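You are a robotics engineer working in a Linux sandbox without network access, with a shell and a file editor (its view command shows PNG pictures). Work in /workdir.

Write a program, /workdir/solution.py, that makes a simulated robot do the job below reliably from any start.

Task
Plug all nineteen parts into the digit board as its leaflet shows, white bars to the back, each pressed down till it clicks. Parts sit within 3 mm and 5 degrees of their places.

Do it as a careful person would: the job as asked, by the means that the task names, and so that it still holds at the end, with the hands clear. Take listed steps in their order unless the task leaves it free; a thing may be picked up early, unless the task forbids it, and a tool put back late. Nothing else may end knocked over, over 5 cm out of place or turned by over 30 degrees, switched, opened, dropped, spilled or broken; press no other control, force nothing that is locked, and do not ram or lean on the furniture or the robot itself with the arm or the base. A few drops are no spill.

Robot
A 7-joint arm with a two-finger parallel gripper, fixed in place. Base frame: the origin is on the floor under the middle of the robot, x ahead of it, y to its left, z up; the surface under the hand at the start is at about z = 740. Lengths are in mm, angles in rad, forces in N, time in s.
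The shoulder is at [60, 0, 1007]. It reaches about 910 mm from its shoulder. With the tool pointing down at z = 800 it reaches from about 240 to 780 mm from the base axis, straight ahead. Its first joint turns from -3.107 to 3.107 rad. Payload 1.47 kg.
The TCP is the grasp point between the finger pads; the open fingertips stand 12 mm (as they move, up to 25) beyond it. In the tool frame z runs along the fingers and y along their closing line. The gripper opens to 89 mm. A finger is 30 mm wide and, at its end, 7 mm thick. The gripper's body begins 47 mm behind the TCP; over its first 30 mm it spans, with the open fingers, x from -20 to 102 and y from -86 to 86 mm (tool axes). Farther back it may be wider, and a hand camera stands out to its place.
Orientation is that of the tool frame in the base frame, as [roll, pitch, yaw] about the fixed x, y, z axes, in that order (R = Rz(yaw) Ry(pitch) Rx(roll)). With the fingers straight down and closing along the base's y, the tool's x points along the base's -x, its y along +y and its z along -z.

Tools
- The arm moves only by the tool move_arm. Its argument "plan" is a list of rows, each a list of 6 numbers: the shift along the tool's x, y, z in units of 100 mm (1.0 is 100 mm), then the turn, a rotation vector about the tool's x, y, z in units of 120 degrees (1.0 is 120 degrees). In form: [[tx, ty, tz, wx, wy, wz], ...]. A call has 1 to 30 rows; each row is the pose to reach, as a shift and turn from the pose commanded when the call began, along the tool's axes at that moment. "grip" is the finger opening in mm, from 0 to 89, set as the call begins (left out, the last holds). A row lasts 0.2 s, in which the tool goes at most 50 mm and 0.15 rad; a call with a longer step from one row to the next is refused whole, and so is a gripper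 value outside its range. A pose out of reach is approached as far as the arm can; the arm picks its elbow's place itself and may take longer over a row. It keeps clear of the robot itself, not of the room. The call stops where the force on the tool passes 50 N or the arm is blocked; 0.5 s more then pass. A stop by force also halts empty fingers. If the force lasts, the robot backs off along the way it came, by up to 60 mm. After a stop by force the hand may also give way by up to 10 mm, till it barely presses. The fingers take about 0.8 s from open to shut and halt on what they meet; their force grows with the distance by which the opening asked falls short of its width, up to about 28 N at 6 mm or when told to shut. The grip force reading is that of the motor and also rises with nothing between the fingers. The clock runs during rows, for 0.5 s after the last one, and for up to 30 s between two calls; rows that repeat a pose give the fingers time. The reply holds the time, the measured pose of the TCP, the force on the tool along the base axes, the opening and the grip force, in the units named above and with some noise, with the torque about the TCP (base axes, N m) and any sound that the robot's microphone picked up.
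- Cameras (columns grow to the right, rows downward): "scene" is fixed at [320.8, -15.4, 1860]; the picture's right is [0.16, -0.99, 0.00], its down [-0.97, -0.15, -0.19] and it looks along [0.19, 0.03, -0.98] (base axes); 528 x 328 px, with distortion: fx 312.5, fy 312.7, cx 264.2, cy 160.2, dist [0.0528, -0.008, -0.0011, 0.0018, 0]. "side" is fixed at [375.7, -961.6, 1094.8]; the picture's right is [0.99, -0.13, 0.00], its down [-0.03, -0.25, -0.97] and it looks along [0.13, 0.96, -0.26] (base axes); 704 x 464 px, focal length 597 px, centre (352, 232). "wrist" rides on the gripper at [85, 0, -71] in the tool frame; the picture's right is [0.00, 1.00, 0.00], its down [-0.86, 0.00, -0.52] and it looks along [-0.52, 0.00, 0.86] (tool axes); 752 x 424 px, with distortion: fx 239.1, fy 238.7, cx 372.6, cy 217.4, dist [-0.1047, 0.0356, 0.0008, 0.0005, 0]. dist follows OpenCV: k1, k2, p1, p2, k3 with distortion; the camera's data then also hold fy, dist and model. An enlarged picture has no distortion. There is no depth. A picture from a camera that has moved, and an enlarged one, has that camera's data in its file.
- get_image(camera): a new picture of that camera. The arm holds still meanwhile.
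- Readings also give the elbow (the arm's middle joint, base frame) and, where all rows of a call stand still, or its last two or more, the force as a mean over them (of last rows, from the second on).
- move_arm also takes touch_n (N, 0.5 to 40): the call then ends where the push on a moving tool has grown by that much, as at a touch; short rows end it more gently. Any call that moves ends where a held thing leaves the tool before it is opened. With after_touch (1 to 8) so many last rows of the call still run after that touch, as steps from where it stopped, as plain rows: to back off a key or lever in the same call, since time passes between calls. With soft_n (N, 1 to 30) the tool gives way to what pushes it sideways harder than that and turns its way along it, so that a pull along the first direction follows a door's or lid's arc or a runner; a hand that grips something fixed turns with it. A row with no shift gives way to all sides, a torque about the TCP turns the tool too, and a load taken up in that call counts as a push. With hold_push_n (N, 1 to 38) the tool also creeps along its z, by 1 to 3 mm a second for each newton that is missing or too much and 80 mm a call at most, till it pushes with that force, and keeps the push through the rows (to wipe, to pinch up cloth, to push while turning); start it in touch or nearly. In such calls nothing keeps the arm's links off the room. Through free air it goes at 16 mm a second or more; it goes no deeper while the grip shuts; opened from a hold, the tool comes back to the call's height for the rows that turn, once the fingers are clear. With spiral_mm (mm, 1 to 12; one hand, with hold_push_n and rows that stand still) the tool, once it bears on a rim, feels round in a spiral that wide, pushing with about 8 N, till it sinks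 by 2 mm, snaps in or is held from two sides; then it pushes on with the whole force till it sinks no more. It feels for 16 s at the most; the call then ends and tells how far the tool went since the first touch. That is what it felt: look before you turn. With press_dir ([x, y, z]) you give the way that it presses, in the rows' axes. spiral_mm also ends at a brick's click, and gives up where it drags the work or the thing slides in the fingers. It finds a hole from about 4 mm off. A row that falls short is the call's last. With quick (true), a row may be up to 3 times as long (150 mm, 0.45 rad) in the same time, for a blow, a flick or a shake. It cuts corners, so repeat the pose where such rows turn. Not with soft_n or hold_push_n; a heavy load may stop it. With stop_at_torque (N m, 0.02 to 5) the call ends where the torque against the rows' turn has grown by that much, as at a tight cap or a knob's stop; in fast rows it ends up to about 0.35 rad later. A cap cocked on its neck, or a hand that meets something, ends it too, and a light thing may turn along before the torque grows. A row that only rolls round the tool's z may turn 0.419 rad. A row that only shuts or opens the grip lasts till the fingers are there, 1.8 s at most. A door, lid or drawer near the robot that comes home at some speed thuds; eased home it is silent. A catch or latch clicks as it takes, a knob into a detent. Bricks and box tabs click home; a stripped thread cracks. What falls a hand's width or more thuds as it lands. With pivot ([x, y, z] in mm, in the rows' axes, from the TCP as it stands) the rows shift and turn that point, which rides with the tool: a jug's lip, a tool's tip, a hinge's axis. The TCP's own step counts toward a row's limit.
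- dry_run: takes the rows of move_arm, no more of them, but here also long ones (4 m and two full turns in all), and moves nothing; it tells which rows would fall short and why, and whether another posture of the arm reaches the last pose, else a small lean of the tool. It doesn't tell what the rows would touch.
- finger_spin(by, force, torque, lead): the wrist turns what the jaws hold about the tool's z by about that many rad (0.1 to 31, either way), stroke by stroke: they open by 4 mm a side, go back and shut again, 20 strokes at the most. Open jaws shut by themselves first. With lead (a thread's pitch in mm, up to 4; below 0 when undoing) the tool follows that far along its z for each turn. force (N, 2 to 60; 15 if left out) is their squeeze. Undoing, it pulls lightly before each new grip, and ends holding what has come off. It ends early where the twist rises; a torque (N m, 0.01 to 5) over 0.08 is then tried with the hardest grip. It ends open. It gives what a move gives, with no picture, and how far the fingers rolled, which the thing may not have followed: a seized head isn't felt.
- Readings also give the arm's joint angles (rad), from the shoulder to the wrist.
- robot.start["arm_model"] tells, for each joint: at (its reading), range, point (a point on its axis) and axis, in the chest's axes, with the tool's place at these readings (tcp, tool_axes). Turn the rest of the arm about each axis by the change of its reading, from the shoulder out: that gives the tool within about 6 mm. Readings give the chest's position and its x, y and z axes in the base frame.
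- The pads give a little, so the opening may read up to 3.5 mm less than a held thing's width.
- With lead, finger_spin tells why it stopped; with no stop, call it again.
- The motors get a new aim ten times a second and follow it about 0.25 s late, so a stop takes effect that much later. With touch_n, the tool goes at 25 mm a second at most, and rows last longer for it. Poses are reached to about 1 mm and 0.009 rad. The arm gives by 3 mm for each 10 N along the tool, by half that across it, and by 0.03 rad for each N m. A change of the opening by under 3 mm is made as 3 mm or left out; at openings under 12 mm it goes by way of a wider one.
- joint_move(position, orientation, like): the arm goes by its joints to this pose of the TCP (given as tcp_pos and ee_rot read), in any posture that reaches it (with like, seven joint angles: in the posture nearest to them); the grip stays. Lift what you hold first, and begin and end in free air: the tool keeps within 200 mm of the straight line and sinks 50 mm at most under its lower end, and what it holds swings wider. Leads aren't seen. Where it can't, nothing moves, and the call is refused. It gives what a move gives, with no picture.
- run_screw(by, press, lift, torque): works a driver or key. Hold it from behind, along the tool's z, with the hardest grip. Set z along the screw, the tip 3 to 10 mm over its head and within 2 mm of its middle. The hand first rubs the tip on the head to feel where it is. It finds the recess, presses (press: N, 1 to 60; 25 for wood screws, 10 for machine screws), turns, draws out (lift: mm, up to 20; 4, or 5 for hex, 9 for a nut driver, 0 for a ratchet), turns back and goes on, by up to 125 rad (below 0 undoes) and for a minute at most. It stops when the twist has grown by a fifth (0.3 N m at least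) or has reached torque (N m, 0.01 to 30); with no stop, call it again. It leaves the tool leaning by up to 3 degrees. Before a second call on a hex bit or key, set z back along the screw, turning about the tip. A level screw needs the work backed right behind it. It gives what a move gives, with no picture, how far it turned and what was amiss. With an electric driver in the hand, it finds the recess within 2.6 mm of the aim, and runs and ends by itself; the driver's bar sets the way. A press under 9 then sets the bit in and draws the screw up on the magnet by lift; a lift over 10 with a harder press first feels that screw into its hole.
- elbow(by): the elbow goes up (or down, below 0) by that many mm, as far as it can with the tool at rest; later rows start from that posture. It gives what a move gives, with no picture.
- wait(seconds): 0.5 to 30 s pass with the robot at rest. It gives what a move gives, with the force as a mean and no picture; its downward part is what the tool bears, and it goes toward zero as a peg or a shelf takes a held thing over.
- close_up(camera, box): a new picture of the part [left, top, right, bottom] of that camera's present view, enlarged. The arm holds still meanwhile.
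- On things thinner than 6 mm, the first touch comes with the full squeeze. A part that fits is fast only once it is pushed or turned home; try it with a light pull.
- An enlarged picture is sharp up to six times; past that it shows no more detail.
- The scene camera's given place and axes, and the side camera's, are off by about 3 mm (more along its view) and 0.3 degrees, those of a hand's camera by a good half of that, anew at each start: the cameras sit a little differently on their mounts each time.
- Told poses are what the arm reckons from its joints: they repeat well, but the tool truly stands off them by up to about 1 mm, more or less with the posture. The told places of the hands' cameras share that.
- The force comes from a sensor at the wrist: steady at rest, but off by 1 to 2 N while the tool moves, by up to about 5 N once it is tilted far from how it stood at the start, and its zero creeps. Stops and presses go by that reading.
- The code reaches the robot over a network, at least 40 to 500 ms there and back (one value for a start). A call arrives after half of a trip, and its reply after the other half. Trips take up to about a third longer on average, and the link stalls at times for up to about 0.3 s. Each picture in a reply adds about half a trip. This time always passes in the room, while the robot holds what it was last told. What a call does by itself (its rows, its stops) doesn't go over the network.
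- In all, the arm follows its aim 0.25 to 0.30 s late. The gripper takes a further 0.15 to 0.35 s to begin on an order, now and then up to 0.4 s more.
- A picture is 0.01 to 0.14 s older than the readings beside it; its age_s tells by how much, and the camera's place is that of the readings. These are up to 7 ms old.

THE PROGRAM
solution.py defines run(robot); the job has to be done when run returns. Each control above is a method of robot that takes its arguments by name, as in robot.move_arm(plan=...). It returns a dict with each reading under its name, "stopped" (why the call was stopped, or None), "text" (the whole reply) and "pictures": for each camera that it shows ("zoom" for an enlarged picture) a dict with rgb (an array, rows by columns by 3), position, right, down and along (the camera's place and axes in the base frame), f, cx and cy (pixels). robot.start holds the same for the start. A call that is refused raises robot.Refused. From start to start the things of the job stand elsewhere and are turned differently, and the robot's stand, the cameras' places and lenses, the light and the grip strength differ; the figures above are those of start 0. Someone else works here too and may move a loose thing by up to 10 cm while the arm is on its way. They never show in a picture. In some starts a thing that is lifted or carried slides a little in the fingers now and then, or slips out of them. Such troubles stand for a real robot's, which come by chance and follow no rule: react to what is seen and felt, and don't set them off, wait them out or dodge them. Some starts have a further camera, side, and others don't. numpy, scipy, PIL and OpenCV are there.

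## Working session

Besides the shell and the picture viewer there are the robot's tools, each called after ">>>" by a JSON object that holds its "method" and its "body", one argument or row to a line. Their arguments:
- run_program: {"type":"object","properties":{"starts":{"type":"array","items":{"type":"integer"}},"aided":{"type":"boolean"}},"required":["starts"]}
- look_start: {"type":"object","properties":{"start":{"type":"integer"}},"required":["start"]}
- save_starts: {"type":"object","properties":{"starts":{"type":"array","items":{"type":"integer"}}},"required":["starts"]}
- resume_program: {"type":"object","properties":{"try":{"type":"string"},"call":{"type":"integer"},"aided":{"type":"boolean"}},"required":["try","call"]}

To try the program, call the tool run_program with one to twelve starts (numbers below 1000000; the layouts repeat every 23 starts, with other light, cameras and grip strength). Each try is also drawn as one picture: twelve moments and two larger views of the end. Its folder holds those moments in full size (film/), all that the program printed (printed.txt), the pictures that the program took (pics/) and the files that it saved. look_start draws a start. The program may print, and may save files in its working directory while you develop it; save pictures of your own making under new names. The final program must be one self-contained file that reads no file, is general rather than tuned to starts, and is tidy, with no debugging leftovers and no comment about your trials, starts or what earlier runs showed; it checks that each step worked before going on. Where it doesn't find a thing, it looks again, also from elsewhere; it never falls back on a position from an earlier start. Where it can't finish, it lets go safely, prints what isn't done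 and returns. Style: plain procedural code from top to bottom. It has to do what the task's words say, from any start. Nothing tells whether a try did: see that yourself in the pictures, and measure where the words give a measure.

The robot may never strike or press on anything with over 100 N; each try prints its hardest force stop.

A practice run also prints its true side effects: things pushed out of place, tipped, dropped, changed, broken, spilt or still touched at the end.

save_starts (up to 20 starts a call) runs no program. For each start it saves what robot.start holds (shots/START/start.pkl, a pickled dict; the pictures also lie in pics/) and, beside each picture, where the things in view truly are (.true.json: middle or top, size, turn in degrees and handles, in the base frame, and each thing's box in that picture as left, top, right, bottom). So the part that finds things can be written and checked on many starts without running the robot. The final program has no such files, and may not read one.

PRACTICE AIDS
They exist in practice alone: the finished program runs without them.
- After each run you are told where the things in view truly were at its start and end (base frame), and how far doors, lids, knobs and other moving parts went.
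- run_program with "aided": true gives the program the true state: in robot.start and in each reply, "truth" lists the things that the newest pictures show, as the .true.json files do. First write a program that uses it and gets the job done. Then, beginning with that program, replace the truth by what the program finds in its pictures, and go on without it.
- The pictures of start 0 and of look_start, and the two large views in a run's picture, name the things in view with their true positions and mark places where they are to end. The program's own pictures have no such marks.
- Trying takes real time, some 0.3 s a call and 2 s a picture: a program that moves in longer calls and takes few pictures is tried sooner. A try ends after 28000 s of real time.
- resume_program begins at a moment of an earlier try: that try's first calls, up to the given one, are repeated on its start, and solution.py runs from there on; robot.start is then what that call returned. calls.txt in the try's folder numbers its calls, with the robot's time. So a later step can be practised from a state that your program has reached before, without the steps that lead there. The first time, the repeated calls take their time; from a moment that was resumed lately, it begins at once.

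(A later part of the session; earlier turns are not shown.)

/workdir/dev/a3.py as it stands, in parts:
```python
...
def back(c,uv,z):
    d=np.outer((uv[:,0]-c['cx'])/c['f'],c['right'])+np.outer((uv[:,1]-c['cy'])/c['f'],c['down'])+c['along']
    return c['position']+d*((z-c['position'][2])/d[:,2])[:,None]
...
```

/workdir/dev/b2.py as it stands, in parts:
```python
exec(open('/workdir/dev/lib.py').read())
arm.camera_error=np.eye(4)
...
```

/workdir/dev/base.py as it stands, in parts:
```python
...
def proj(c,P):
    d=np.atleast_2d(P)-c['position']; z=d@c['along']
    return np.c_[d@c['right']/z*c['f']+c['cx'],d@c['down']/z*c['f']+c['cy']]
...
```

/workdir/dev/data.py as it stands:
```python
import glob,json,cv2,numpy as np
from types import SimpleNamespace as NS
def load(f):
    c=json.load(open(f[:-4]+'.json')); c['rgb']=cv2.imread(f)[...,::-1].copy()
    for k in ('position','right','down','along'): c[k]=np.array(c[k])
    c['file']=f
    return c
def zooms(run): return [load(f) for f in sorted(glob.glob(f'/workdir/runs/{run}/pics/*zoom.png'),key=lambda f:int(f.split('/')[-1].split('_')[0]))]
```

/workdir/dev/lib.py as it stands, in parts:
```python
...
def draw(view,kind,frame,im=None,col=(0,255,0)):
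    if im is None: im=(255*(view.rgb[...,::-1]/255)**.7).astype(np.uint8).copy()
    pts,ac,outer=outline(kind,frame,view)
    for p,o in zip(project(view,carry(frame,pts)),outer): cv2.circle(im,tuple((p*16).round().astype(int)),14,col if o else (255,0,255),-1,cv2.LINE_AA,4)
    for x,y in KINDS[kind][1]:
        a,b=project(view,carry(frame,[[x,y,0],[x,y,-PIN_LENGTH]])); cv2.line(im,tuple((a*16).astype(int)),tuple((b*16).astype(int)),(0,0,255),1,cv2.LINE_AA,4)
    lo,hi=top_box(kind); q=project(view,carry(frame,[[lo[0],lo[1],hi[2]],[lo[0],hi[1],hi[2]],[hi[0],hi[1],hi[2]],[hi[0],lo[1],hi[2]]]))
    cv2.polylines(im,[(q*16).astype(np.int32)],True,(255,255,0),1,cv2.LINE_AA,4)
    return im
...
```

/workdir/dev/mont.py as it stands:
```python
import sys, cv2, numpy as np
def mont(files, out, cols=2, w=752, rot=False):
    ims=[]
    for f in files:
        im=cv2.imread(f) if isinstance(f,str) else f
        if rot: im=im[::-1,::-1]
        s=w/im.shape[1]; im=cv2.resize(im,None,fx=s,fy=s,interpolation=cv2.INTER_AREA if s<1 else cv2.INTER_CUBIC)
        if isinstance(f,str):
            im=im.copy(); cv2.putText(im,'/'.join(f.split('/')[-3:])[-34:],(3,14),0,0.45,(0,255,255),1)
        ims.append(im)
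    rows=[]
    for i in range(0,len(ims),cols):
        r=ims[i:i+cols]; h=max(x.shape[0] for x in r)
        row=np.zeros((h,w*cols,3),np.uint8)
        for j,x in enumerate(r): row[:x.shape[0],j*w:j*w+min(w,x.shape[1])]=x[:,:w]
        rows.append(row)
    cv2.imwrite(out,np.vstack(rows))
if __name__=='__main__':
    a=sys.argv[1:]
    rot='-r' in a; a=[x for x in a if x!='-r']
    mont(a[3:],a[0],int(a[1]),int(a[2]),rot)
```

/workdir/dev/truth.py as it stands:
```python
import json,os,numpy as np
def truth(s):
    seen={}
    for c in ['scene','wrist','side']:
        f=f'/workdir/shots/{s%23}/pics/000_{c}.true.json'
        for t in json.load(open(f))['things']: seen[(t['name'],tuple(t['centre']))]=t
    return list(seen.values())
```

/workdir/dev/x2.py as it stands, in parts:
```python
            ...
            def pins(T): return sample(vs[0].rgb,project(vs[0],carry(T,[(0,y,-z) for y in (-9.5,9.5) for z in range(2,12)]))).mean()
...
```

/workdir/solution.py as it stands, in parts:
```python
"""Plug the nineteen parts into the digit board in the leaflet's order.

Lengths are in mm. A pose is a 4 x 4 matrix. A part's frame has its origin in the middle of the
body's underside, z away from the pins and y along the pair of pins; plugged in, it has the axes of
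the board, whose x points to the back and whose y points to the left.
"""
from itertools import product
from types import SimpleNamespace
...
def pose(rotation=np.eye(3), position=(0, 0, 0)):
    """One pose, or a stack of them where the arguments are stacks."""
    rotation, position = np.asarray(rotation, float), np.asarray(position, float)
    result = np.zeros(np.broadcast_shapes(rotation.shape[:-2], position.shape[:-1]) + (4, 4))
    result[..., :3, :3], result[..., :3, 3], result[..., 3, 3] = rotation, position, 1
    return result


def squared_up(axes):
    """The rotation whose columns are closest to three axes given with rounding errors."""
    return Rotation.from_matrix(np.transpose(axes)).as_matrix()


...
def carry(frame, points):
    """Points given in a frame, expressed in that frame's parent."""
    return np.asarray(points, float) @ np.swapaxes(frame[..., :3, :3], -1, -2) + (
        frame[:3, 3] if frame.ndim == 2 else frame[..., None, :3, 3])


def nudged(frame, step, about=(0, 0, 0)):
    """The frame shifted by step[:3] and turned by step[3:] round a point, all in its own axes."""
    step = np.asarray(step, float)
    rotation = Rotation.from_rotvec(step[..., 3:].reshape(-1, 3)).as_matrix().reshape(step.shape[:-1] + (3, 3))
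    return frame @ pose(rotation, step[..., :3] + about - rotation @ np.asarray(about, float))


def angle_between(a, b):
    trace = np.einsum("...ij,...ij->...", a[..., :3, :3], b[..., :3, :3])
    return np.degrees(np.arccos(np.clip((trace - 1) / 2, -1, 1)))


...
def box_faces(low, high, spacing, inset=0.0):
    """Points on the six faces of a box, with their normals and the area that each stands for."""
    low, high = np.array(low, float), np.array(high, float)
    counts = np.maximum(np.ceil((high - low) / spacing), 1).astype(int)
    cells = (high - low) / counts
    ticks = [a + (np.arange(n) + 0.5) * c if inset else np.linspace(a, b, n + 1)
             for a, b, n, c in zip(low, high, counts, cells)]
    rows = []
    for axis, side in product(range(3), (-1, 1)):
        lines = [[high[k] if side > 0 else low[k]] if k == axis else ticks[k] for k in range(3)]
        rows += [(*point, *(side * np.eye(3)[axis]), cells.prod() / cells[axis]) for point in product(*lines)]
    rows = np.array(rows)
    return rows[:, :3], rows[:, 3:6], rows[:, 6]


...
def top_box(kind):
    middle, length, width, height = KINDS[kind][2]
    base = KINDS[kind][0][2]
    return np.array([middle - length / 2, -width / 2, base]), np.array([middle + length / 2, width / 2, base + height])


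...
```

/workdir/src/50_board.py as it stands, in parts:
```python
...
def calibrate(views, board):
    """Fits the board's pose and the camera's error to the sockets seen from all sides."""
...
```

```bash
cd /workdir && cat > src/10_head.py <<'E'
"""Plug the nineteen parts into the digit board in the leaflet's order.

Lengths are in mm. A pose is a 4 x 4 matrix, and a box is a pose with a low and a high corner.
A part's frame has its origin in the middle of the body's underside, z away from the pins and y along
the pair of pins; plugged in, it has the axes of the board, whose x points to the back and whose y
points to the left.
"""
from functools import lru_cache
from itertools import product
from types import SimpleNamespace

import cv2
import numpy as np
from scipy import ndimage
from scipy.optimize import least_squares
from scipy.spatial import cKDTree
from scipy.spatial.transform import Rotation

# The kit: body size, pins, and the box of what sits on top (middle x, length, width, height).
PAIR = [(0, -9.5), (0, 9.5)]
KINDS = {
    "display": ((62, 44, 19), [(22, -14), (22, 14), (-22, 0)], (-4, 46, 32, 8)),
    "decoder": ((58, 42, 20), [(20, -12), (20, 12), (-8, -12), (-20, 12)], (-2, 22, 11, 7)),
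    "beige": ((14, 32, 20), PAIR, (0, 5, 16, 4)),
    "green": ((18, 32, 20), PAIR, (0, 11, 11, 6)),
    "blue": ((14, 32, 20), PAIR, (0, 5, 16, 4)),
    "black": ((12, 30, 22), PAIR, (0, 2, 19, 0.3)),
    "red": ((12, 30, 22), PAIR, (0, 2, 19, 0.3)),
    "rack": ((262, 118, 20), [], (0, 0, 0, 0)),
}
PIN_LENGTH, PIN_RADIUS, BEVEL = 14.0, 2.0, 0.8

# The leaflet's steps: which part goes where on the board. Columns are filled from the back.
PLACES = (
    [("display", 0, -118), ("decoder", 0, 22)]
    + [("beige", x, -46) for x in range(84, -85, -28)]
    + [("green", x, 84) for x in range(63, -64, -42)]
    + [("blue", x, 138) for x in range(63, -64, -42)]
    + [("red", 72, 22), ("black", -72, 22)]
)
SOCKETS = np.array([(x + a, y + b, 0) for kind, x, y in PLACES for a, b in KINDS[kind][1]], float)
BOARD_LENGTH, BOARD_WIDTH, BOARD_HEIGHT = 224.0, 330.0, 24.0
TABLE_GUESS = 740.0

# What the program knows of the arm and the bench.
arm = SimpleNamespace()
bench = SimpleNamespace()
dice = np.random.default_rng(1)


class Setback(Exception):
    """A step didn't work; the caller makes the hand safe and tries again."""


# ---------------------------------------------------------------- geometry

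def turn(axis, degrees):
    return Rotation.from_euler(axis, degrees, degrees=True).as_matrix()


def pose(rotation=np.eye(3), position=(0, 0, 0)):
    """One pose, or a stack of them where the arguments are stacks."""
    rotation, position = np.asarray(rotation, float), np.asarray(position, float)
    result = np.zeros(np.broadcast_shapes(rotation.shape[:-2], position.shape[:-1]) + (4, 4))
    result[..., :3, :3], result[..., :3, 3], result[..., 3, 3] = rotation, position, 1
    return result


def squared_up(axes):
    """The rotation whose columns are closest to three axes given with rounding errors."""
    return Rotation.from_matrix(np.transpose(axes)).as_matrix()


def shifted(frame, by):
    return pose(position=by) @ frame


def carry(frame, points):
    """Points given in a frame, expressed in that frame's parent."""
    points = np.asarray(points, float)
    origin = frame[..., None, :3, 3] if frame.ndim > 2 and points.ndim > 1 else frame[..., :3, 3]
    return points @ np.swapaxes(frame[..., :3, :3], -1, -2) + origin


def nudged(frame, step, about=(0, 0, 0)):
    """The frame shifted by step[:3] and turned by step[3:] round a point, all in its own axes."""
    step = np.asarray(step, float)
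    rotation = Rotation.from_rotvec(step[..., 3:].reshape(-1, 3)).as_matrix().reshape(step.shape[:-1] + (3, 3))
    return frame @ pose(rotation, step[..., :3] + about - rotation @ np.asarray(about, float))


def angle_between(a, b):
    trace = np.einsum("...ij,...ij->...", a[..., :3, :3], b[..., :3, :3])
    return np.degrees(np.arccos(np.clip((trace - 1) / 2, -1, 1)))


def length(vectors):
    return np.sqrt(np.einsum("...i,...i->...", vectors, vectors))


def unit(vectors):
    return vectors / (length(vectors)[..., None] + 1e-9)


def box(frame, low, high):
    return frame, np.minimum(low, high).astype(float), np.maximum(low, high).astype(float)


def box_faces(low, high, spacing, inset=False):
    """Points on the six faces of a box, with their normals and the area that each stands for."""
    low, high = np.array(low, float), np.array(high, float)
    counts = np.maximum(np.ceil((high - low) / spacing), 1).astype(int)
    cells = (high - low) / counts
    ticks = [a + (np.arange(n) + 0.5) * c if inset else np.linspace(a, b, n + 1)
             for a, b, n, c in zip(low, high, counts, cells)]
    rows = []
    for axis, side in product(range(3), (-1, 1)):
        lines = [[high[k] if side > 0 else low[k]] if k == axis else ticks[k] for k in range(3)]
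        rows += [(*point, *(side * np.eye(3)[axis]), cells.prod() / cells[axis]) for point in product(*lines)]
    rows = np.array(rows)
    return rows[:, :3], rows[:, 3:6], rows[:, 6]


def skin(boxes, spacing):
    """Points all over some boxes."""
    return np.unique(np.vstack([carry(frame, box_faces(low, high, spacing)[0]) for frame, low, high in boxes]), axis=0)


def distance_to(points, boxes, limit=30.0):
    """How far each point is from the nearest box, negative inside one, and no more than limit."""
    flat = points.reshape(-1, 3)
    result, (x, y, z) = np.full(len(flat), float(limit)), np.ascontiguousarray(flat.T)
    for frame, low, high in boxes:
        middle, half = carry(frame, (low + high) / 2), (high - low) / 2
        span = abs(frame[:3, :3]) @ half + limit
        near = np.flatnonzero((z < middle[2] + span[2]) & (abs(x - middle[0]) < span[0]) & (abs(y - middle[1]) < span[1]))
        if len(near):
            beyond = abs((flat[near] - middle) @ frame[:3, :3]) - half
            inside = np.minimum(np.maximum(np.maximum(beyond[:, 0], beyond[:, 1]), beyond[:, 2]), 0)
            result[near] = np.minimum(result[near], length(np.maximum(beyond, 0)) + inside)
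    return result.reshape(points.shape[:-1])


def hidden(points, eye, boxes):
    """Which points have one of the boxes between them and the eye."""
    flat = points.reshape(-1, 3)
    result = np.zeros(len(flat), bool)
    for frame, low, high in boxes:
        start = frame[:3, :3].T @ (flat - frame[:3, 3]).T
        way = (frame[:3, :3].T @ (eye - frame[:3, 3]))[:, None] - start + 1e-9
        a, b = (low[:, None] - start) / way, (high[:, None] - start) / way
        enter, leave = np.minimum(a, b).max(0), np.maximum(a, b).min(0)
        result |= (enter < leave) & (leave > 0) & (enter < 1)
    return result.reshape(points.shape[:-1])


# ---------------------------------------------------------------- the shapes of things

def is_large(kind):
    return len(KINDS[kind][1]) > 2


def body_middle(kind):
    return np.array([0, 0, KINDS[kind][0][2] / 2])


def part_boxes(kind, frame=np.eye(4)):
    """The body, what sits on top, and the pins."""
    (x, y, z), pins, (middle, top_x, top_y, top_z) = KINDS[kind]
    return [box(frame, (-x / 2, -y / 2, 0), (x / 2, y / 2, z)),
            box(frame, (middle - top_x / 2, -top_y / 2, z), (middle + top_x / 2, top_y / 2, z + top_z))] + [
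        box(frame, (a - PIN_RADIUS, b - PIN_RADIUS, -PIN_LENGTH), (a + PIN_RADIUS, b + PIN_RADIUS, 0)) for a, b in pins]


def finger_tip(width):
    """How far the fingertips stand beyond the TCP; they move on an arc."""
    return np.sqrt(55 ** 2 - (width / 2 - 9) ** 2) - 30


def finger_boxes(width, frame=np.eye(4)):
    half, tip = width / 2, finger_tip(width)
    return [box(frame, (-across, side * (half + inner), tip - back), (across, side * (half + outer), tip - front))
            for side in (-1, 1) for across, inner, outer, front, back in ((15, 0, 7, 0, 42), (9, 7, 13.5, 10.5, 42))]


def hand_boxes(width):
    """The hand behind the fingers: the linkage, the body, the plug box, the camera and its stalk."""
    half, tip, same = width / 2, finger_tip(width), np.eye(4)
    return [box(same, (-16, -half - 24, tip - 60), (16, half + 24, tip - 40)),
            box(same, (-16, -half - 44, -82), (16, half + 44, tip - 58)),
            box(same, (-27, -50, -100), (27, 50, -44)),
            box(same, (-40, -44, -230), (40, 44, -100)),
            box(same, (-56, -17, -120), (-30, 17, -81)),
            box(pose(turn("y", -31), (92, 0, -83)), (-15, -16, -14), (15, 16, 14)),
            box(pose(turn("y", 45), (65, 0, -122)), (-9, -9, -42), (9, 9, 42))]


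def fixed_boxes():
    """The table, the board with its feet, the racks, the leaflets and the parts that are plugged in."""
    x, y, board = BOARD_LENGTH / 2, BOARD_WIDTH / 2, bench.board
    return ([box(board, (-900, -900, -200), (900, 900, -BOARD_HEIGHT)), box(board, (-x, -y, -200), (x, y, 0))]
            + [box(board, (a * x, b * 125, -40), (a * (x + 20), b * 149, 4 - BOARD_HEIGHT)) for a, b in product((-1, 1), repeat=2)]
            + [part_boxes("rack", rack)[0] for rack in bench.racks] + bench.leaflets
            + [solid for kind, frame in bench.plugged for solid in part_boxes(kind, frame)[:2]])


def loose_boxes(but=None):
    return bench.clutter + [solid for part in bench.parts if part is not but for solid in part_boxes(part.kind, part.frame)]
E
cat > src/20_pictures.py <<'E'


# ---------------------------------------------------------------- pictures

def make_view(picture, hand=()):
    """A picture with its camera's place, corrected by the calibration, and the fingers that stand in it."""
    told = pose(squared_up([picture[key] for key in ("right", "down", "along")]), picture["position"])
    return SimpleNamespace(rgb=np.asarray(picture["rgb"], np.float32), told=told, frame=told @ arm.camera_error,
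                           focal=picture["f"], centre=np.array([picture["cx"], picture["cy"]]),
                           maps={}, hand=list(hand), screens=[])


def project(view, points):
    local = (points - view.frame[:3, 3]) @ view.frame[:3, :3]
    return local[..., :2] * (view.focal / np.maximum(local[..., 2:], 1)) + view.centre


def on_level(view, pixels, height):
    """Where the rays through these pixels meet a level plane."""
    flat = (np.asarray(pixels, float) - view.centre) / view.focal
    rays = np.concatenate([flat, np.ones_like(flat[..., :1])], -1) @ view.frame[:3, :3].T
    return view.frame[:3, 3] + rays * ((height - view.frame[2, 3]) / rays[..., 2:])


def in_picture(view, pixels, margin=1):
    (rows, columns), u, v = view.rgb.shape[:2], pixels[..., 0], pixels[..., 1]
    return (u >= margin) & (v >= margin) & (u < columns - margin) & (v < rows - margin)


def sample(image, pixels):
    """The image's values at any array of places, interpolated."""
    flat = np.clip(pixels.reshape(-1, 2), -9, 9999).astype(np.float32)
    grid = np.pad(flat, ((0, 1024 - len(flat) % 1024), (0, 0))).reshape(-1, 1024, 2)
    values = cv2.remap(image, grid, None, cv2.INTER_LINEAR, borderMode=cv2.BORDER_REPLICATE)
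    return values.reshape((-1,) + image.shape[2:])[:len(flat)].reshape(pixels.shape[:-1] + image.shape[2:])


def facing(views, point, solids, size=45.0):
    """The views that show a point, each told which solids may hide its surroundings."""
    chosen = [view for view in views if in_picture(view, project(view, point), 4)]
    for view in chosen:
        line = np.linspace(point, view.frame[:3, 3], 16)[:-2]
        view.screens = [solid for solid in solids + view.hand if distance_to(line, [solid], size).min() < size]
    return chosen


def log_colour(view):
    """The logarithm of each channel, relative to the board's white."""
    if "log" not in view.maps:
        view.maps["log"] = np.log(cv2.GaussianBlur(view.rgb, (0, 0), 0.9) / bench.white + 0.03).astype(np.float32)
    return view.maps["log"]


def colour_map(view, name):
    """From 0 to 1, how much each pixel looks like the named material."""
    if name not in view.maps:
        r, g, b = cv2.split(log_colour(view))
        red, warm, light = r - g, g - b, np.maximum(np.maximum(r, g), b)
        light -= np.percentile(light[::4, ::4], 65)
        rust, tint = red - warm / 2, np.hypot(red, warm)
        margins = {
            "display": lambda: [(rust - 0.27) / 0.1, (warm - 0.25 * red) / 0.1],
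            "decoder": lambda: [(warm - 0.55) / 0.15, (-0.1 - rust) / 0.06],
            "beige": lambda: [(warm - 0.15) / 0.06, (0.028 - rust) / 0.04, (rust + 0.12) / 0.06, (light + 1.3) / 0.3],
            "green": lambda: [(-0.22 - red) / 0.15, (warm - 0.08) / 0.1],
            "blue": lambda: [(-0.22 - warm) / 0.12, (0.6 * red - warm) / 0.1],
            "red": lambda: [(red - 0.45) / 0.2, (0.25 * red - warm) / 0.1],
            "black": lambda: [(-0.62 - light) / 0.25, (0.3 - tint) / 0.1],
            "rack": lambda: [(warm - 0.2) / 0.06, (rust - 0.025) / 0.04, (0.27 - rust) / 0.1],
            "bar": lambda: [(0.25 - tint) / 0.1, (light + 0.7) / 0.2],
            "thing": lambda: [np.maximum(tint - 0.25, cv2.morphologyEx(g, cv2.MORPH_TOPHAT, np.ones((55, 55))) - 0.35) / 0.1],
        }[name]()
        view.maps[name] = np.clip(0.5 + np.min(margins, 0), 0, 1).astype(np.float32)
    return view.maps[name]


def vote(views, points, names, solids):
    """For each material, the mean over the views in which a point is in sight, and how many those are."""
    sums, counts = np.zeros((len(names),) + points.shape[:-1]), np.zeros(points.shape[:-1])
    for view in views:
        pixels = project(view, points)
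        seen = in_picture(view, pixels)
        seen[seen] = ~hidden(points[seen], view.frame[:3, 3], solids + view.hand)
        counts += seen
        for total, name in zip(sums, names):
            total[seen] += sample(colour_map(view, name), pixels[seen])
    return sums / np.maximum(counts, 1), counts
E
cat > src/30_fit.py <<'E'


# ---------------------------------------------------------------- the pose of a part

@lru_cache(None)
def face_samples(kind):
    """Points on the body where it shows its own colour, with normals and shares of a typical view's area."""
    (_, low, high), (_, top_low, top_high) = part_boxes(kind)[:2]
    points, normals, areas = box_faces(low, high, max(4.0, (high - low).max() / 12), inset=True)
    bare = ~((points >= top_low - 0.5) & (points <= top_high + 0.5)).all(1)
    return points[bare], normals[bare], 4 * areas[bare] / areas.sum()


@lru_cache(None)
def edge_samples(kind):
    """Points along the body's rounded edges, with the normals of the two faces that meet there."""
    _, low, high = part_boxes(kind)[0]
    rows = []
    for along, first, second in product(range(3), (-1, 1), (-1, 1)):
        one, two = first * np.eye(3)[(along + 1) % 3], second * np.eye(3)[(along + 2) % 3]
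        corner = np.where(one + two > 0, high - BEVEL, low + BEVEL)
        for corner[along] in np.arange(low[along] + 2, high[along] - 1.9, max(1.5, (high - low).max() / 40)):
            rows.append((*corner, *one, *two))
    return np.hsplit(np.array(rows), 3)


def coverage(kind, poses, views):
    """For each pose, how much of the body is seen in its own colour, and how much in another."""
    points, normals, areas = face_samples(kind)
    placed, outward = carry(poses, points), normals @ np.swapaxes(poses[:, :3, :3], 1, 2)
    right, wrong = np.zeros((2, len(poses)))
    for view in views:
        eye = view.frame[:3, 3]
        weights = areas * np.einsum("npi,ni->np", outward, unit(eye - carry(poses, body_middle(kind))))
        which, front = np.nonzero(weights > 0)[0], weights > 0
        pixels, screened = project(view, placed[front]), hidden(placed[front], eye, view.screens)
        weights, colour = weights[front] * in_picture(view, pixels), sample(colour_map(view, kind), pixels)
        right += np.bincount(which, weights * colour * ~screened, len(poses))
        wrong += np.bincount(which, weights * np.where(screened, 0.1, 1 - colour), len(poses))
    return right / len(views), wrong / len(views)


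def best_covers(kind, poses, views, spread, keep=20, rounds=8):
    """Improves the most promising poses by ever smaller random steps; the best come first."""
    poses = poses[np.argsort(np.subtract(*coverage(kind, poses, views)))[-keep:]]
    for scale in np.geomspace(1, 0.25, rounds):
        steps = dice.normal(size=(len(poses), 12, 6)) * spread * scale
        steps[:, 0] = 0
        tries = nudged(poses[:, None], steps, body_middle(kind))
        scores = np.subtract(*coverage(kind, tries.reshape(-1, 4, 4), views)).reshape(len(poses), -1)
        poses = tries[np.arange(len(poses)), scores.argmax(1)]
    return poses[np.argsort(-scores.max(1))]


def outline(kind, frame, view):
    """Points on the body's visible edges: place, direction across the edge, and whether on the silhouette."""
    corners, one, two = edge_samples(kind)
    eye = view.frame[:3, 3]
    sight = unit(carry(np.linalg.inv(frame), eye) - corners)
    a, b = (one * sight).sum(1, keepdims=True), (two * sight).sum(1, keepdims=True)
    outer, inner = a * b <= 0, np.minimum(a, b) > 0.06
    across = unit(np.where(outer, abs(b) * one + abs(a) * two, b * one - a * two))
    points = corners + BEVEL * np.where(outer, across, unit(one + two))
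    placed, (_, low, high) = carry(frame, points), part_boxes(kind)[1]
    seen = (outer | inner)[:, 0] & in_picture(view, project(view, placed), 4)
    seen &= ~hidden(placed, eye, view.screens + [box(frame, low + (-1, -1, 0.5), high + (1, 1, 0.5))])
    return points[seen], across[seen], outer[seen, 0]


def find_edges(kind, frame, view, reach):
    """Looks across each outline point, up to reach mm, for the edge in the picture."""
    points, across, outer = outline(kind, frame, view)
    pixels = project(view, carry(frame, points))
    per_mm = (project(view, carry(frame, points + 0.1 * across)) - pixels) * 10
    scale = view.focal / length(frame[:3, 3] - view.frame[:3, 3])
    step = max(0.1, 0.5 / scale)
    wide = int(round(max(0.7, 2 / scale) / step))
    offsets = np.arange(-int(reach / step) - wide - 1, int(reach / step) + wide + 2) * step
    lines = pixels[:, None] + per_mm[:, None] * offsets[:, None]
    colours, inside = np.exp(sample(log_colour(view), lines) / 2), sample(colour_map(view, kind), lines)
    slope = length(colours[:, wide + 1:1 - wide] - colours[:, wide - 1:-1 - wide]) / (step * scale)
    before, after = inside[:, :-2 * wide], inside[:, 2 * wide:]
    fits = np.where(outer[:, None], before * (1.15 - after), np.minimum(before, after))
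    offsets = offsets[wide:-wide]
    best = np.argmax((slope * fits * np.exp(-(offsets / reach) ** 2))[:, 1:-1], 1) + 1
    index = np.arange(len(points))
    a, b, c = slope[index, best - 1], slope[index, best], slope[index, best + 1]
    found = offsets[best] + step * np.clip((a - c) / np.minimum(2 * (a - 2 * b + c), -1e-9), -1, 1)
    weights = np.clip(b * fits[index, best] / 0.02, 0, 1) ** 2 * np.where(outer, 1, 0.3)
    return points, across, outer, found, weights, abs(found) < max(0.45, 1.5 / scale)


def refine(kind, frame, views, slack=(5, 5, 5, 0.3, 0.3, 0.3), reaches=(2.5, 2.0, 1.5, 1.0, 0.8)):
    """Moves the pose till the outline lies on the pictures' edges; also tells what share of it does."""
    middle, moved = body_middle(kind), np.zeros(6)
    stiffness = np.diag(1 / np.square(slack))
    for reach in reaches:
        normal, pull, hits, count = stiffness.copy(), -stiffness @ moved, 0, 10
        for view in views:
            points, across, outer, found, weights, close = find_edges(kind, frame, view, reach)
            hits, count = hits + (outer & close & (weights > 0.1)).sum(), count + outer.sum()
            jacobian = np.hstack([across, np.cross(points - middle, across)])
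            weights = weights / (1 + (found / (0.4 * reach)) ** 2) ** 2 / 0.4 ** 2
            normal += jacobian.T * weights @ jacobian
            pull += jacobian.T @ (weights * found)
        step = np.linalg.solve(normal, pull)
        frame, moved = nudged(frame, step, middle), moved + step
    return frame, hits / count


def marks_seen(kind, frame, views):
    """From -1 to 1, how well pins and a white bar show where this pose has them."""
    (size_x, _, size_z), pins, _ = KINDS[kind]
    shafts = carry(frame, [(x, y, -z) for x, y in pins for z in (3, 5, 7, 9, 11)])
    bar = carry(frame, [(size_x / 2 - 5, y, size_z + 0.1) for y in range(-14, 15, 2)])
    total, count = 0.0, 2.0
    for view in views:
        eye, screens = view.frame[:3, 3], view.screens + part_boxes(kind, frame)[:2]
        across = np.cross(unit(shafts - eye), frame[:3, 2])
        lines = project(view, shafts[:, None] + unit(across)[:, None] * np.array([-3.6, -1.4, -0.7, 0, 0.7, 1.4, 3.6])[:, None])
        light = sample(log_colour(view), lines).mean(-1)
        ridge = np.minimum(abs(light[:, 1:-1] - light[:, :1]), abs(light[:, 1:-1] - light[:, -1:])).max(1)
        weights = length(across) * (in_picture(view, lines[:, 3]) & ~hidden(shafts, eye, screens))
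        total, count = total + weights @ (np.minimum(ridge / 0.12, 2) - 1), count + weights.sum()
        if is_large(kind):
            weights = in_picture(view, project(view, bar)) & ~hidden(bar, eye, screens)
            total += weights @ (2 * sample(colour_map(view, "bar"), project(view, bar)) - 1)
            count += weights.sum()
    return total / count


def judged(kind, frame, views, ground):
    """A body's pose, refined and turned to the way that its pins and bar show, with a mark for its likelihood."""
    flips = nudged(frame, np.pi * np.diag([0, 0, 0, 1, 1, 1])[2:], body_middle(kind))
    options = []
    for flip in flips if is_large(kind) else flips[:2]:
        flip, support = refine(kind, flip, views)
        right, wrong = np.ravel(coverage(kind, flip[None], views))
        fill, marks = right / (right + wrong + 0.02), marks_seen(kind, flip, views)
        inner = np.vstack([face_samples(kind)[0]] + [(x, y, -5) for x, y in KINDS[kind][1]])
        sunk = max(0, -1.5 - distance_to(carry(flip, inner), ground).min())
        options.append(SimpleNamespace(kind=kind, frame=flip, middle=carry(flip, body_middle(kind)), failures=[],
                                       quality=fill + support + 0.3 * marks - 0.1 * sunk, dbg=(right, fill, support, marks, sunk)))
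    return max(options, key=lambda part: part.quality)


def fit_part(kind, seed, views, others):
    """The likeliest pose of a part near a point, however it lies."""
    ground = fixed_boxes()
    views = facing(views, seed, ground + others)
    level = [turn("z", yaw) @ lying for yaw in range(0, 180, 12) for lying in (np.eye(3), turn("y", 90), turn("x", 90))]
    rotations = np.concatenate([level, Rotation.random(300, random_state=dice).as_matrix()])
    poses = pose(rotations, seed - rotations @ body_middle(kind))
    spread = np.array([2.0, 2.0, 2.0, 0.12, 0.12, 0.12]) * ((2, 2, 2, 1, 1, 1) if is_large(kind) else 1)
    poses, distinct = best_covers(kind, poses, views, spread), []
    for frame in np.concatenate([best_covers(kind, poses[:8], views, spread / 2), poses]):
        if len(distinct) < 3 and all(abs(frame[:3, :3].T @ other[:3, :3]).trace() < 2.93 for other in distinct):
            distinct.append(frame)
    return max((judged(kind, frame, views, ground) for frame in distinct), key=lambda part: part.quality)


def find_parts(views, low, high, kinds, least):
    """The parts of these kinds that the views show between two corners, down to a least quality."""
    axes = np.arange(low[0], high[0], 4.0), np.arange(low[1], high[1], 4.0), bench.table + np.array([7, 14, 22, 31, 42, 54])
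    points = np.stack(np.meshgrid(*axes, indexing="ij"), -1)
    shares, counts = vote(views, points, kinds, fixed_boxes()[1:])
    parts = []
    for kind, share in zip(kinds, shares * np.minimum(counts, 2) / 2):
        size = 9 if is_large(kind) else 3
        level = ndimage.uniform_filter(share, (size, size, 1))
        level -= 0.6 * ndimage.uniform_filter(share, (size + 14, size + 14, 1))
        peaks = (level == ndimage.maximum_filter(level, (size + 2, size + 2, 11))) & (level > 0.25)
        wanted = sum(kind == place[0] for place in PLACES)
        for seed in points[peaks][np.argsort(-level[peaks])][:2 * wanted + 8]:
            found = [solid for part in parts for solid in part_boxes(part.kind, part.frame)[:2]]
            if distance_to(seed, found) > 3 and facing(views, seed, []):
                part = fit_part(kind, seed, views, found)
                if part.quality > least and distance_to(part.middle, found) > 3:
                    parts.append(part)
    return parts
E
cat > src/55_survey.py <<'E'


# ---------------------------------------------------------------- the things on the table

def find_racks(views):
    """The two wooden racks, which lie loose on either side of the board."""
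    racks = []
    for side in (-1, 1):
        steps = [(x, side * y, -BOARD_HEIGHT, 0, 0, yaw) for x, y, yaw in
                 product(range(-90, 101, 24), range(230, 370, 20), np.radians(range(-24, 25, 8)))]
        poses = nudged(bench.board, steps)
        near = facing(views, poses[:, :3, 3].mean(0), fixed_boxes()[1:2], 200)
        if near:
            frame = best_covers("rack", poses, near, np.array([6, 6, 0, 0, 0, 0.03]), keep=4)[0]
            frame, support = refine("rack", frame, near, (9, 9, 0.01, 1e-4, 1e-4, 0.1), (10, 8, 5, 3, 2, 1.5))
            racks += [frame] * int(support > 0.25)
    return racks


def find_leaflets(views):
    """The leaflets behind the board, found by the bright edge on which each stands; they lean back."""
    xs, ys = np.arange(150.0, 270, 2), np.arange(-560.0, 700, 4)
    points = carry(bench.board, np.stack(np.meshgrid(xs, ys, -BOARD_HEIGHT, indexing="ij"), -1)[:, :, 0])
    steps = np.full((len(views),) + points.shape[:2], np.nan)
    for step, view in zip(steps, views):
        pixels = project(view, points)
        light = np.where(in_picture(view, pixels), sample(log_colour(view), pixels).min(-1), np.nan)
        step[2:-2] = light[4:] - light[:-4]
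    rise = np.nansum(steps, 0) / np.maximum(np.isfinite(steps).sum(0), 1)
    rise = ndimage.maximum_filter1d(rise, 3, 0)
    runs, count = ndimage.label(ndimage.binary_closing(ndimage.median_filter(rise, (1, 15)) > 0.2, np.ones((1, 17))))
    leaflets = []
    for label in range(1, count + 1):
        rows, columns = np.nonzero(runs == label)
        if np.ptp(ys[columns]) > 150:
            slope, foot = np.polyfit(ys[columns], xs[rows], 1)
            frame = bench.board @ pose(turn("z", -np.degrees(slope)) @ turn("y", 22), (foot - 1, 0, -BOARD_HEIGHT))
            leaflets.append(box(frame, (0, ys[columns].min() - 6, -20), (120, ys[columns].max() + 6, 320)))
    return leaflets


def find_clutter(views, low, high):
    """Boxes round whatever else lies on the table."""
    axes = np.arange(low[0], high[0], 3.0), np.arange(low[1], high[1], 3.0), bench.table + 7
    points = np.stack(np.meshgrid(*axes, indexing="ij"), -1)[:, :, 0]
    known = fixed_boxes()[1:] + [solid for part in bench.parts for solid in part_boxes(part.kind, part.frame)]
    shares, _ = vote(views, points, ["thing"], known)
    blobs, count = ndimage.label(ndimage.binary_opening((shares[0] > 0.7) & (distance_to(points, known) > 4), np.ones((3, 3))))
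    boxes = []
    for label in range(1, count + 1):
        middle, size, yaw = cv2.minAreaRect(points[blobs == label][:, :2].astype(np.float32))
        half = np.array(size) / 2 + 3
        if half.max() < 160:
            boxes.append(box(pose(turn("z", yaw), (*middle, bench.table)), (*-half, -20), (*half, 18)))
    return boxes


def read_survey(views):
    low, high = bench.board[:2, 3] - (400, 520), bench.board[:2, 3] + (340, 520)
    bench.leaflets, bench.racks = find_leaflets(views), []
    bench.racks = find_racks(views)
    bench.parts = find_parts(views, low, high, kinds_left(), 1.0)
    bench.clutter = find_clutter(views, low, high)


def kinds_left():
    plugged = [kind for kind, _ in bench.plugged]
    wanted = [place[0] for place in PLACES]
    return [kind for kind in dict.fromkeys(wanted) if wanted.count(kind) > plugged.count(kind)]
E
cat >> src/50_board.py <<'E'


def paper_white(views):
    """The colour of the board's paper, against which all colours are judged."""
    points = carry(bench.board, [(x, y, 0) for x in range(-100, 101, 5) for y in range(-155, 156, 5)])
    colours = np.vstack([sample(view.rgb, project(view, points))[in_picture(view, project(view, points))] for view in views])
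    colours = colours[colours.max(1) < 248]
    white = np.median(colours[colours.sum(1) > np.percentile(colours.sum(1), 40)], 0)
    return white * 140 / white[1]
E
python3 - <<'E'
p='/workdir/dev/lib.py'; s=open(p).read()
s=s.replace("lo,hi=top_box(kind)","_,lo,hi=part_boxes(kind)[1]")
s+='''
def drawbox(im,proj,b,col):
    f,lo,hi=b; C=np.array(list(product(*zip(lo,hi)))); q=proj(carry(f,C))
    for i in range(8):
        for k in (1,2,4):
            if not i&k: cv2.line(im,tuple(np.clip(q[i],-9e3,9e3).astype(int)),tuple(np.clip(q[i|k],-9e3,9e3).astype(int)),col,1,cv2.LINE_AA)
def plan_picture(V,sc=1.0):
    c=bench.board[:3,3]; X,Y=np.meshgrid(np.arange(c[0]+360,c[0]-400,-1/sc),np.arange(c[1]+560,c[1]-560,-1/sc),indexing='ij'); P=np.stack([X,Y,0*X+747],-1)
    im=np.zeros(X.shape+(3,),np.float32); best=np.full(X.shape,1e9)
    for v in V:
        px=project(v,P); d=length(P-v.frame[:3,3])+1e6*~in_picture(v,px); m=(d<best)&(d<1e6); im[m]=sample(v.rgb,px)[m]; best[m]=d[m]
    im=(255*(im[...,::-1]/255)**.7).astype(np.uint8).copy()
    pr=lambda p:np.stack([(c[1]+560-p[...,1])*sc,(c[0]+360-p[...,0])*sc],-1)
    for b in fixed_boxes()[1:]: drawbox(im,pr,b,(255,0,0))
    for b in bench.clutter: drawbox(im,pr,b,(0,0,255))
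    for p in bench.parts:
        for b in part_boxes(p.kind,p.frame): drawbox(im,pr,b,(0,255,0))
        cv2.putText(im,f'{p.kind[:3]} {p.quality:.2f}',tuple((pr(p.middle)+(-20,-18)).astype(int)),0,.4,(0,255,255))
    return im
def set_board(V,y):
    arm.camera_error=np.eye(4); bench.board=calibrate(V,pose(position=[589,y,764])); bench.table=bench.board[2,3]-24; bench.white=paper_white(V)
    bench.racks,bench.leaflets,bench.plugged,bench.parts,bench.clutter=[],[],[],[],[]
'''
open(p,'w').write(s)
E
cat > dev/b3.py <<'E'
exec(open('/workdir/dev/lib.py').read())
for s,y in [(0,8),(4,208),(7,-92),(11,8),(14,-92),(22,-92)]:
    if len(sys.argv)>1 and str(s) not in sys.argv[1:]: continue
    arm.camera_error=np.eye(4); V=[make_view(c) for c in zooms(f'008_start{s}')]; set_board(V,y)
    t=time.time(); read_survey(V); print(s,'time',round(time.time()-t,1),bench.white,bench.board[:3,3],len(bench.racks),len(bench.leaflets),len(bench.clutter))
    for p in bench.parts:
        d=min([length(np.array(t['centre'])-p.middle) for t in truth(s) if t['name'].startswith(p.kind)]+[99])
        print('  ',p.kind,p.middle.round(),round(p.quality,2),np.array(p.dbg),p.frame[2,:3],round(d))
    cv2.imwrite(f'pics/s{s}.png',plan_picture(V,1.3))
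E
python3 dev/b3.py 0 7
```

```text
0 time 49.9 [145.11 140.   121.84] [589.91   9.06 764.57] 2 5 30
   decoder [802. 308. 764.] 1.69 [ 1.01  0.86  0.9  -0.23  0.  ] [ 0.33 -0.33 -0.88] 4
   beige [ 732. -343.  751.] 2.05 [0.89 0.9  0.93 0.73 0.  ] [-0.84  0.01  0.55] 7
   beige [395. -84. 748.] 2.14 [1.05 0.93 0.93 0.91 0.  ] [-1.   -0.    0.04] 6
   beige [ 371. -160.  746.] 2.09 [0.96 0.89 0.92 0.92 0.  ] [ 1.    0.   -0.03] 6
   beige [439. 142. 749.] 2.12 [0.96 0.88 0.95 0.93 0.  ] [ 1.   -0.1   0.01] 6
   beige [ 438. -149.  746.] 1.98 [0.91 0.86 0.95 0.94 1.09] [-1.   -0.08  0.03] 5
   beige [ 728. -145.  750.] 2.17 [1.03 0.95 0.95 0.93 0.  ] [ 0.99 -0.13 -0.09] 5
   beige [ 549. -172.  774.] 1.49 [ 0.48  0.75  0.88 -0.49  0.  ] [ 0.03  0.84 -0.55] 13
   beige [400. -53. 793.] 1.08 [0.4  0.51 0.48 0.3  0.  ] [0.2  0.91 0.37] 54
   beige [ 723. -180.  792.] 1.28 [0.41 0.55 0.47 0.84 0.  ] [-0.16  0.97  0.2 ] 53
   green [372.  40. 754.] 1.69 [0.7  0.85 0.84 0.   0.  ] [ 0.34 -0.    0.94] 6
   green [ 811. -281.  756.] 1.71 [0.85 0.9  0.76 0.2  0.  ] [0.9  0.36 0.25] 9
   green [721. 124. 752.] 1.57 [ 0.94  0.89  0.88 -0.17  1.47] [ 0.13  0.28 -0.95] 6
   green [357. 167. 750.] 2.09 [0.87 0.91 0.93 0.84 0.  ] [-1.   -0.01  0.02] 3
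   blue [430.   7. 748.] 2.16 [1.07 0.94 0.95 0.93 0.  ] [-1.   -0.02  0.01] 5
   blue [331. 240. 747.] 2.12 [1.07 0.93 0.92 0.9  0.  ] [1.   0.   0.01] 99
   blue [733.  65. 748.] 2.15 [1.05 0.95 0.93 0.91 0.  ] [-0.99  0.1   0.  ] 5
   blue [718. 183. 749.] 2.08 [0.71 0.91 0.93 0.87 0.26] [0.98 0.21 0.  ] 4
   red [ 753. -207.  749.] 1.59 [1.02 0.91 0.89 0.   2.08] [0.77 0.1  0.63] 99
   red [ 744. -234.  790.] 1.01 [0.41 0.48 0.35 0.61 0.  ] [ 0.02 -1.    0.1 ] 99
   black [ 545. -364.  744.] 1.76 [1.07 0.94 0.91 0.77 3.3 ] [-0.98 -0.21  0.01] 99
   black [708. -35. 787.] 1.98 [0.63 0.93 0.78 0.86 0.  ] [ 0.03 -0.56 -0.83] 99
   black [717. 480. 757.] 1.4 [ 0.46  0.78  0.8  -0.6   0.  ] [ 0.61 -0.77 -0.18] 99
   black [715.  90. 747.] 1.22 [0.55 0.82 0.61 0.13 2.49] [-0.95 -0.3   0.03] 99
   black [711.  41. 746.] 1.05 [0.53 0.8  0.61 0.82 6.15] [-0.33  0.09 -0.94] 99
   black [ 579. -169.  758.] 1.62 [1.17 0.97 0.56 0.33 0.  ] [-0.89  0.28  0.35] 99
7 time 45.2 [148.97 140.   125.43] [589.46 -89.37 765.34] 2 6 20
   decoder [623. 266. 765.] 2.1 [0.82 0.83 0.98 0.97 0.  ] [0.01 0.01 1.  ] 5
   beige [ 642. -503.  763.] 1.76 [0.72 0.84 0.81 0.39 0.  ] [0.52 0.75 0.42] 16
   beige [ 702. -460.  760.] 2.05 [0.85 0.91 0.89 0.86 0.  ] [0.91 0.41 0.11] 13
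   beige [ 350. -352.  747.] 2.09 [1.02 0.92 0.9  0.91 0.  ] [-1.    0.   -0.02] 5
   beige [ 745. -309.  748.] 2.09 [1.02 0.89 0.92 0.9  0.  ] [-1.   -0.05  0.  ] 6
   beige [ 815. -382.  754.] 1.59 [0.89 0.87 0.82 0.64 2.94] [ 0.44 -0.49  0.75] 8
   beige [317.  24. 751.] 1.55 [0.91 0.87 0.93 0.27 3.33] [0.82 0.55 0.13] 6
   beige [726. -96. 749.] 2.12 [1.   0.93 0.93 0.87 0.  ] [1.   0.03 0.03] 6
   beige [722. -70. 783.] 1.1 [0.4  0.5  0.44 0.54 0.  ] [0.25 0.86 0.45] 47
   green [352. -52. 753.] 2.05 [0.93 0.94 0.94 0.79 0.65] [-0.94 -0.34  0.02] 5
   green [728.  76. 750.] 2.14 [0.95 0.94 0.94 0.86 0.  ] [-1.    0.01 -0.01] 4
   green [679. 259. 750.] 2.2 [0.98 0.95 0.97 0.93 0.  ] [ 1.    0.01 -0.01] 5
   green [517. 280. 751.] 1.04 [ 0.53  0.87  0.84 -0.15  6.33] [ 0.02 -0.84  0.55] 5
   blue [633.  91. 759.] 2.19 [0.75 0.94 0.97 0.95 0.  ] [-0.57 -0.82  0.03] 5
   blue [356. 262. 748.] 2.12 [1.07 0.94 0.91 0.9  0.  ] [-1.   -0.03 -0.01] 5
   blue [318. 199. 752.] 1.74 [ 0.93  0.95  0.93 -0.45  0.  ] [-0.37 -0.02 -0.93] 7
   blue [442.   1. 748.] 2.17 [1.06 0.93 0.96 0.94 0.  ] [-1.   -0.01  0.01] 99
   blue [797. 380. 802.] 1.21 [ 0.73  0.86  0.69 -0.11  3.05] [-0.57  0.37 -0.73] 99
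   red [ 431. -106.  746.] 2.1 [1.05 0.92 0.92 0.95 0.31] [-1.    0.03  0.06] 99
   red [429. -86. 773.] 1.16 [0.45 0.57 0.55 0.13 0.  ] [-0.16 -0.93  0.34] 99
   black [ 706. -159.  793.] 1.86 [0.55 0.86 0.76 0.79 0.  ] [-0.05  0.7  -0.72] 99
   black [ 707. -131.  753.] 1.7 [0.31 0.77 0.75 0.67 0.22] [-0.1  -0.15 -0.98] 99
   black [708. -65. 758.] 1.89 [0.62 0.91 0.76 0.73 0.  ] [-0.04  0.12 -0.99] 99
   black [707. -41. 784.] 2.01 [0.61 0.93 0.82 0.86 0.  ] [-0.05 -0.82 -0.57] 99
   black [708.  11. 756.] 1.83 [0.4  0.88 0.8  0.52 0.  ] [-0.06 -0.14 -0.99] 99
   black [665.  88. 759.] 1.69 [0.84 0.88 0.69 0.41 0.  ] [-0.54 -0.65 -0.54] 99
   black [ 707. -187.  787.] 1.87 [0.51 0.76 0.87 0.8  0.  ] [-0.04  0.27 -0.96] 99
   black [656. 247. 748.] 1.56 [0.87 0.86 0.6  0.54 0.66] [ 0.95 -0.02  0.32] 99
   black [599.  88. 759.] 1.56 [0.87 0.88 0.58 0.35 0.  ] [ 0.61 -0.46 -0.64] 99
```

View /workdir/pics/s0.png

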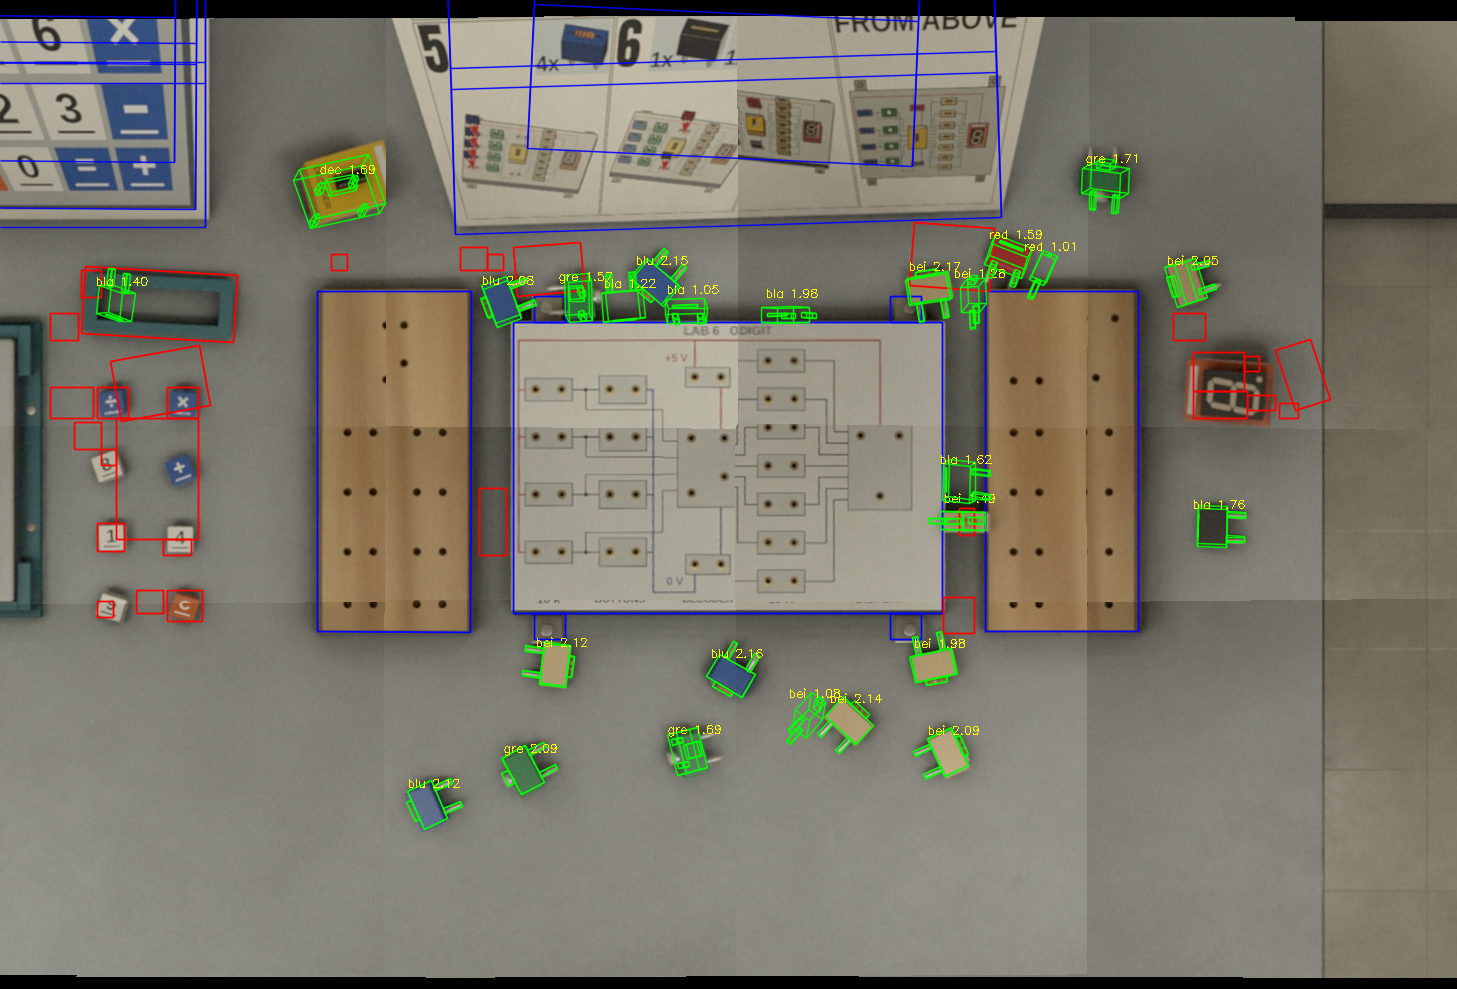

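```bash
cd /workdir && python3 dev/mont.py pics/a.png 4 470 runs/008_start0/pics/*zoom.png; OMP_NUM_THREADS=1 python3 -m cProfile -s tottime dev/b3.py 0 | grep -A22 'ncalls' | cut -c1-150
```

```text
   ncalls  tottime  percall  cumtime  percall filename:lineno(function)
    12690   10.620    0.001   12.343    0.001 10_head.py:144(hidden)
     1758    8.539    0.005   27.845    0.016 30_fit.py:27(coverage)
    29766    6.387    0.000    6.387    0.000 20_pictures.py:13(project)
   142101    2.583    0.000    2.583    0.000 {method 'reduce' of 'numpy.ufunc' objects}
    51625    2.346    0.000    2.644    0.000 10_head.py:78(carry)
    46768    2.029    0.000    2.029    0.000 {built-in method numpy._core._multiarray_umath.c_einsum}
    19242    2.019    0.000    2.019    0.000 {remap}
     6444    2.014    0.000   12.509    0.002 30_fit.py:70(find_edges)
     6444    1.263    0.000    5.385    0.001 30_fit.py:55(outline)
    14430    1.042    0.000    1.042    0.000 20_pictures.py:25(in_picture)
    19951    0.909    0.000    0.909    0.000 {method 'nonzero' of 'numpy.ndarray' objects}
    11478    0.815    0.000    1.591    0.000 20_pictures.py:54(colour_map)
        1    0.748    0.748    3.080    3.080 <string>:26(plan_picture)
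     6443    0.660    0.000    1.221    0.000 10_head.py:129(distance_to)
    35791    0.644    0.000    0.644    0.000 _methods.py:98(_clip)
      500    0.579    0.001   14.819    0.030 30_fit.py:93(refine)
    19242    0.537    0.000    3.355    0.000 _arraypad_impl.py:544(pad)
        2    0.533    0.266    4.888    2.444 20_pictures.py:77(vote)
    19253    0.508    0.000    0.683    0.000 _stride_tricks_impl.py:340(_broadcast_to)
    19242    0.481    0.000    7.012    0.000 20_pictures.py:30(sample)
   160112    0.462    0.000    0.462    0.000 {method 'astype' of 'numpy.ndarray' objects}
    42298    0.453    0.000    1.276    0.000 10_head.py:97(length)
```

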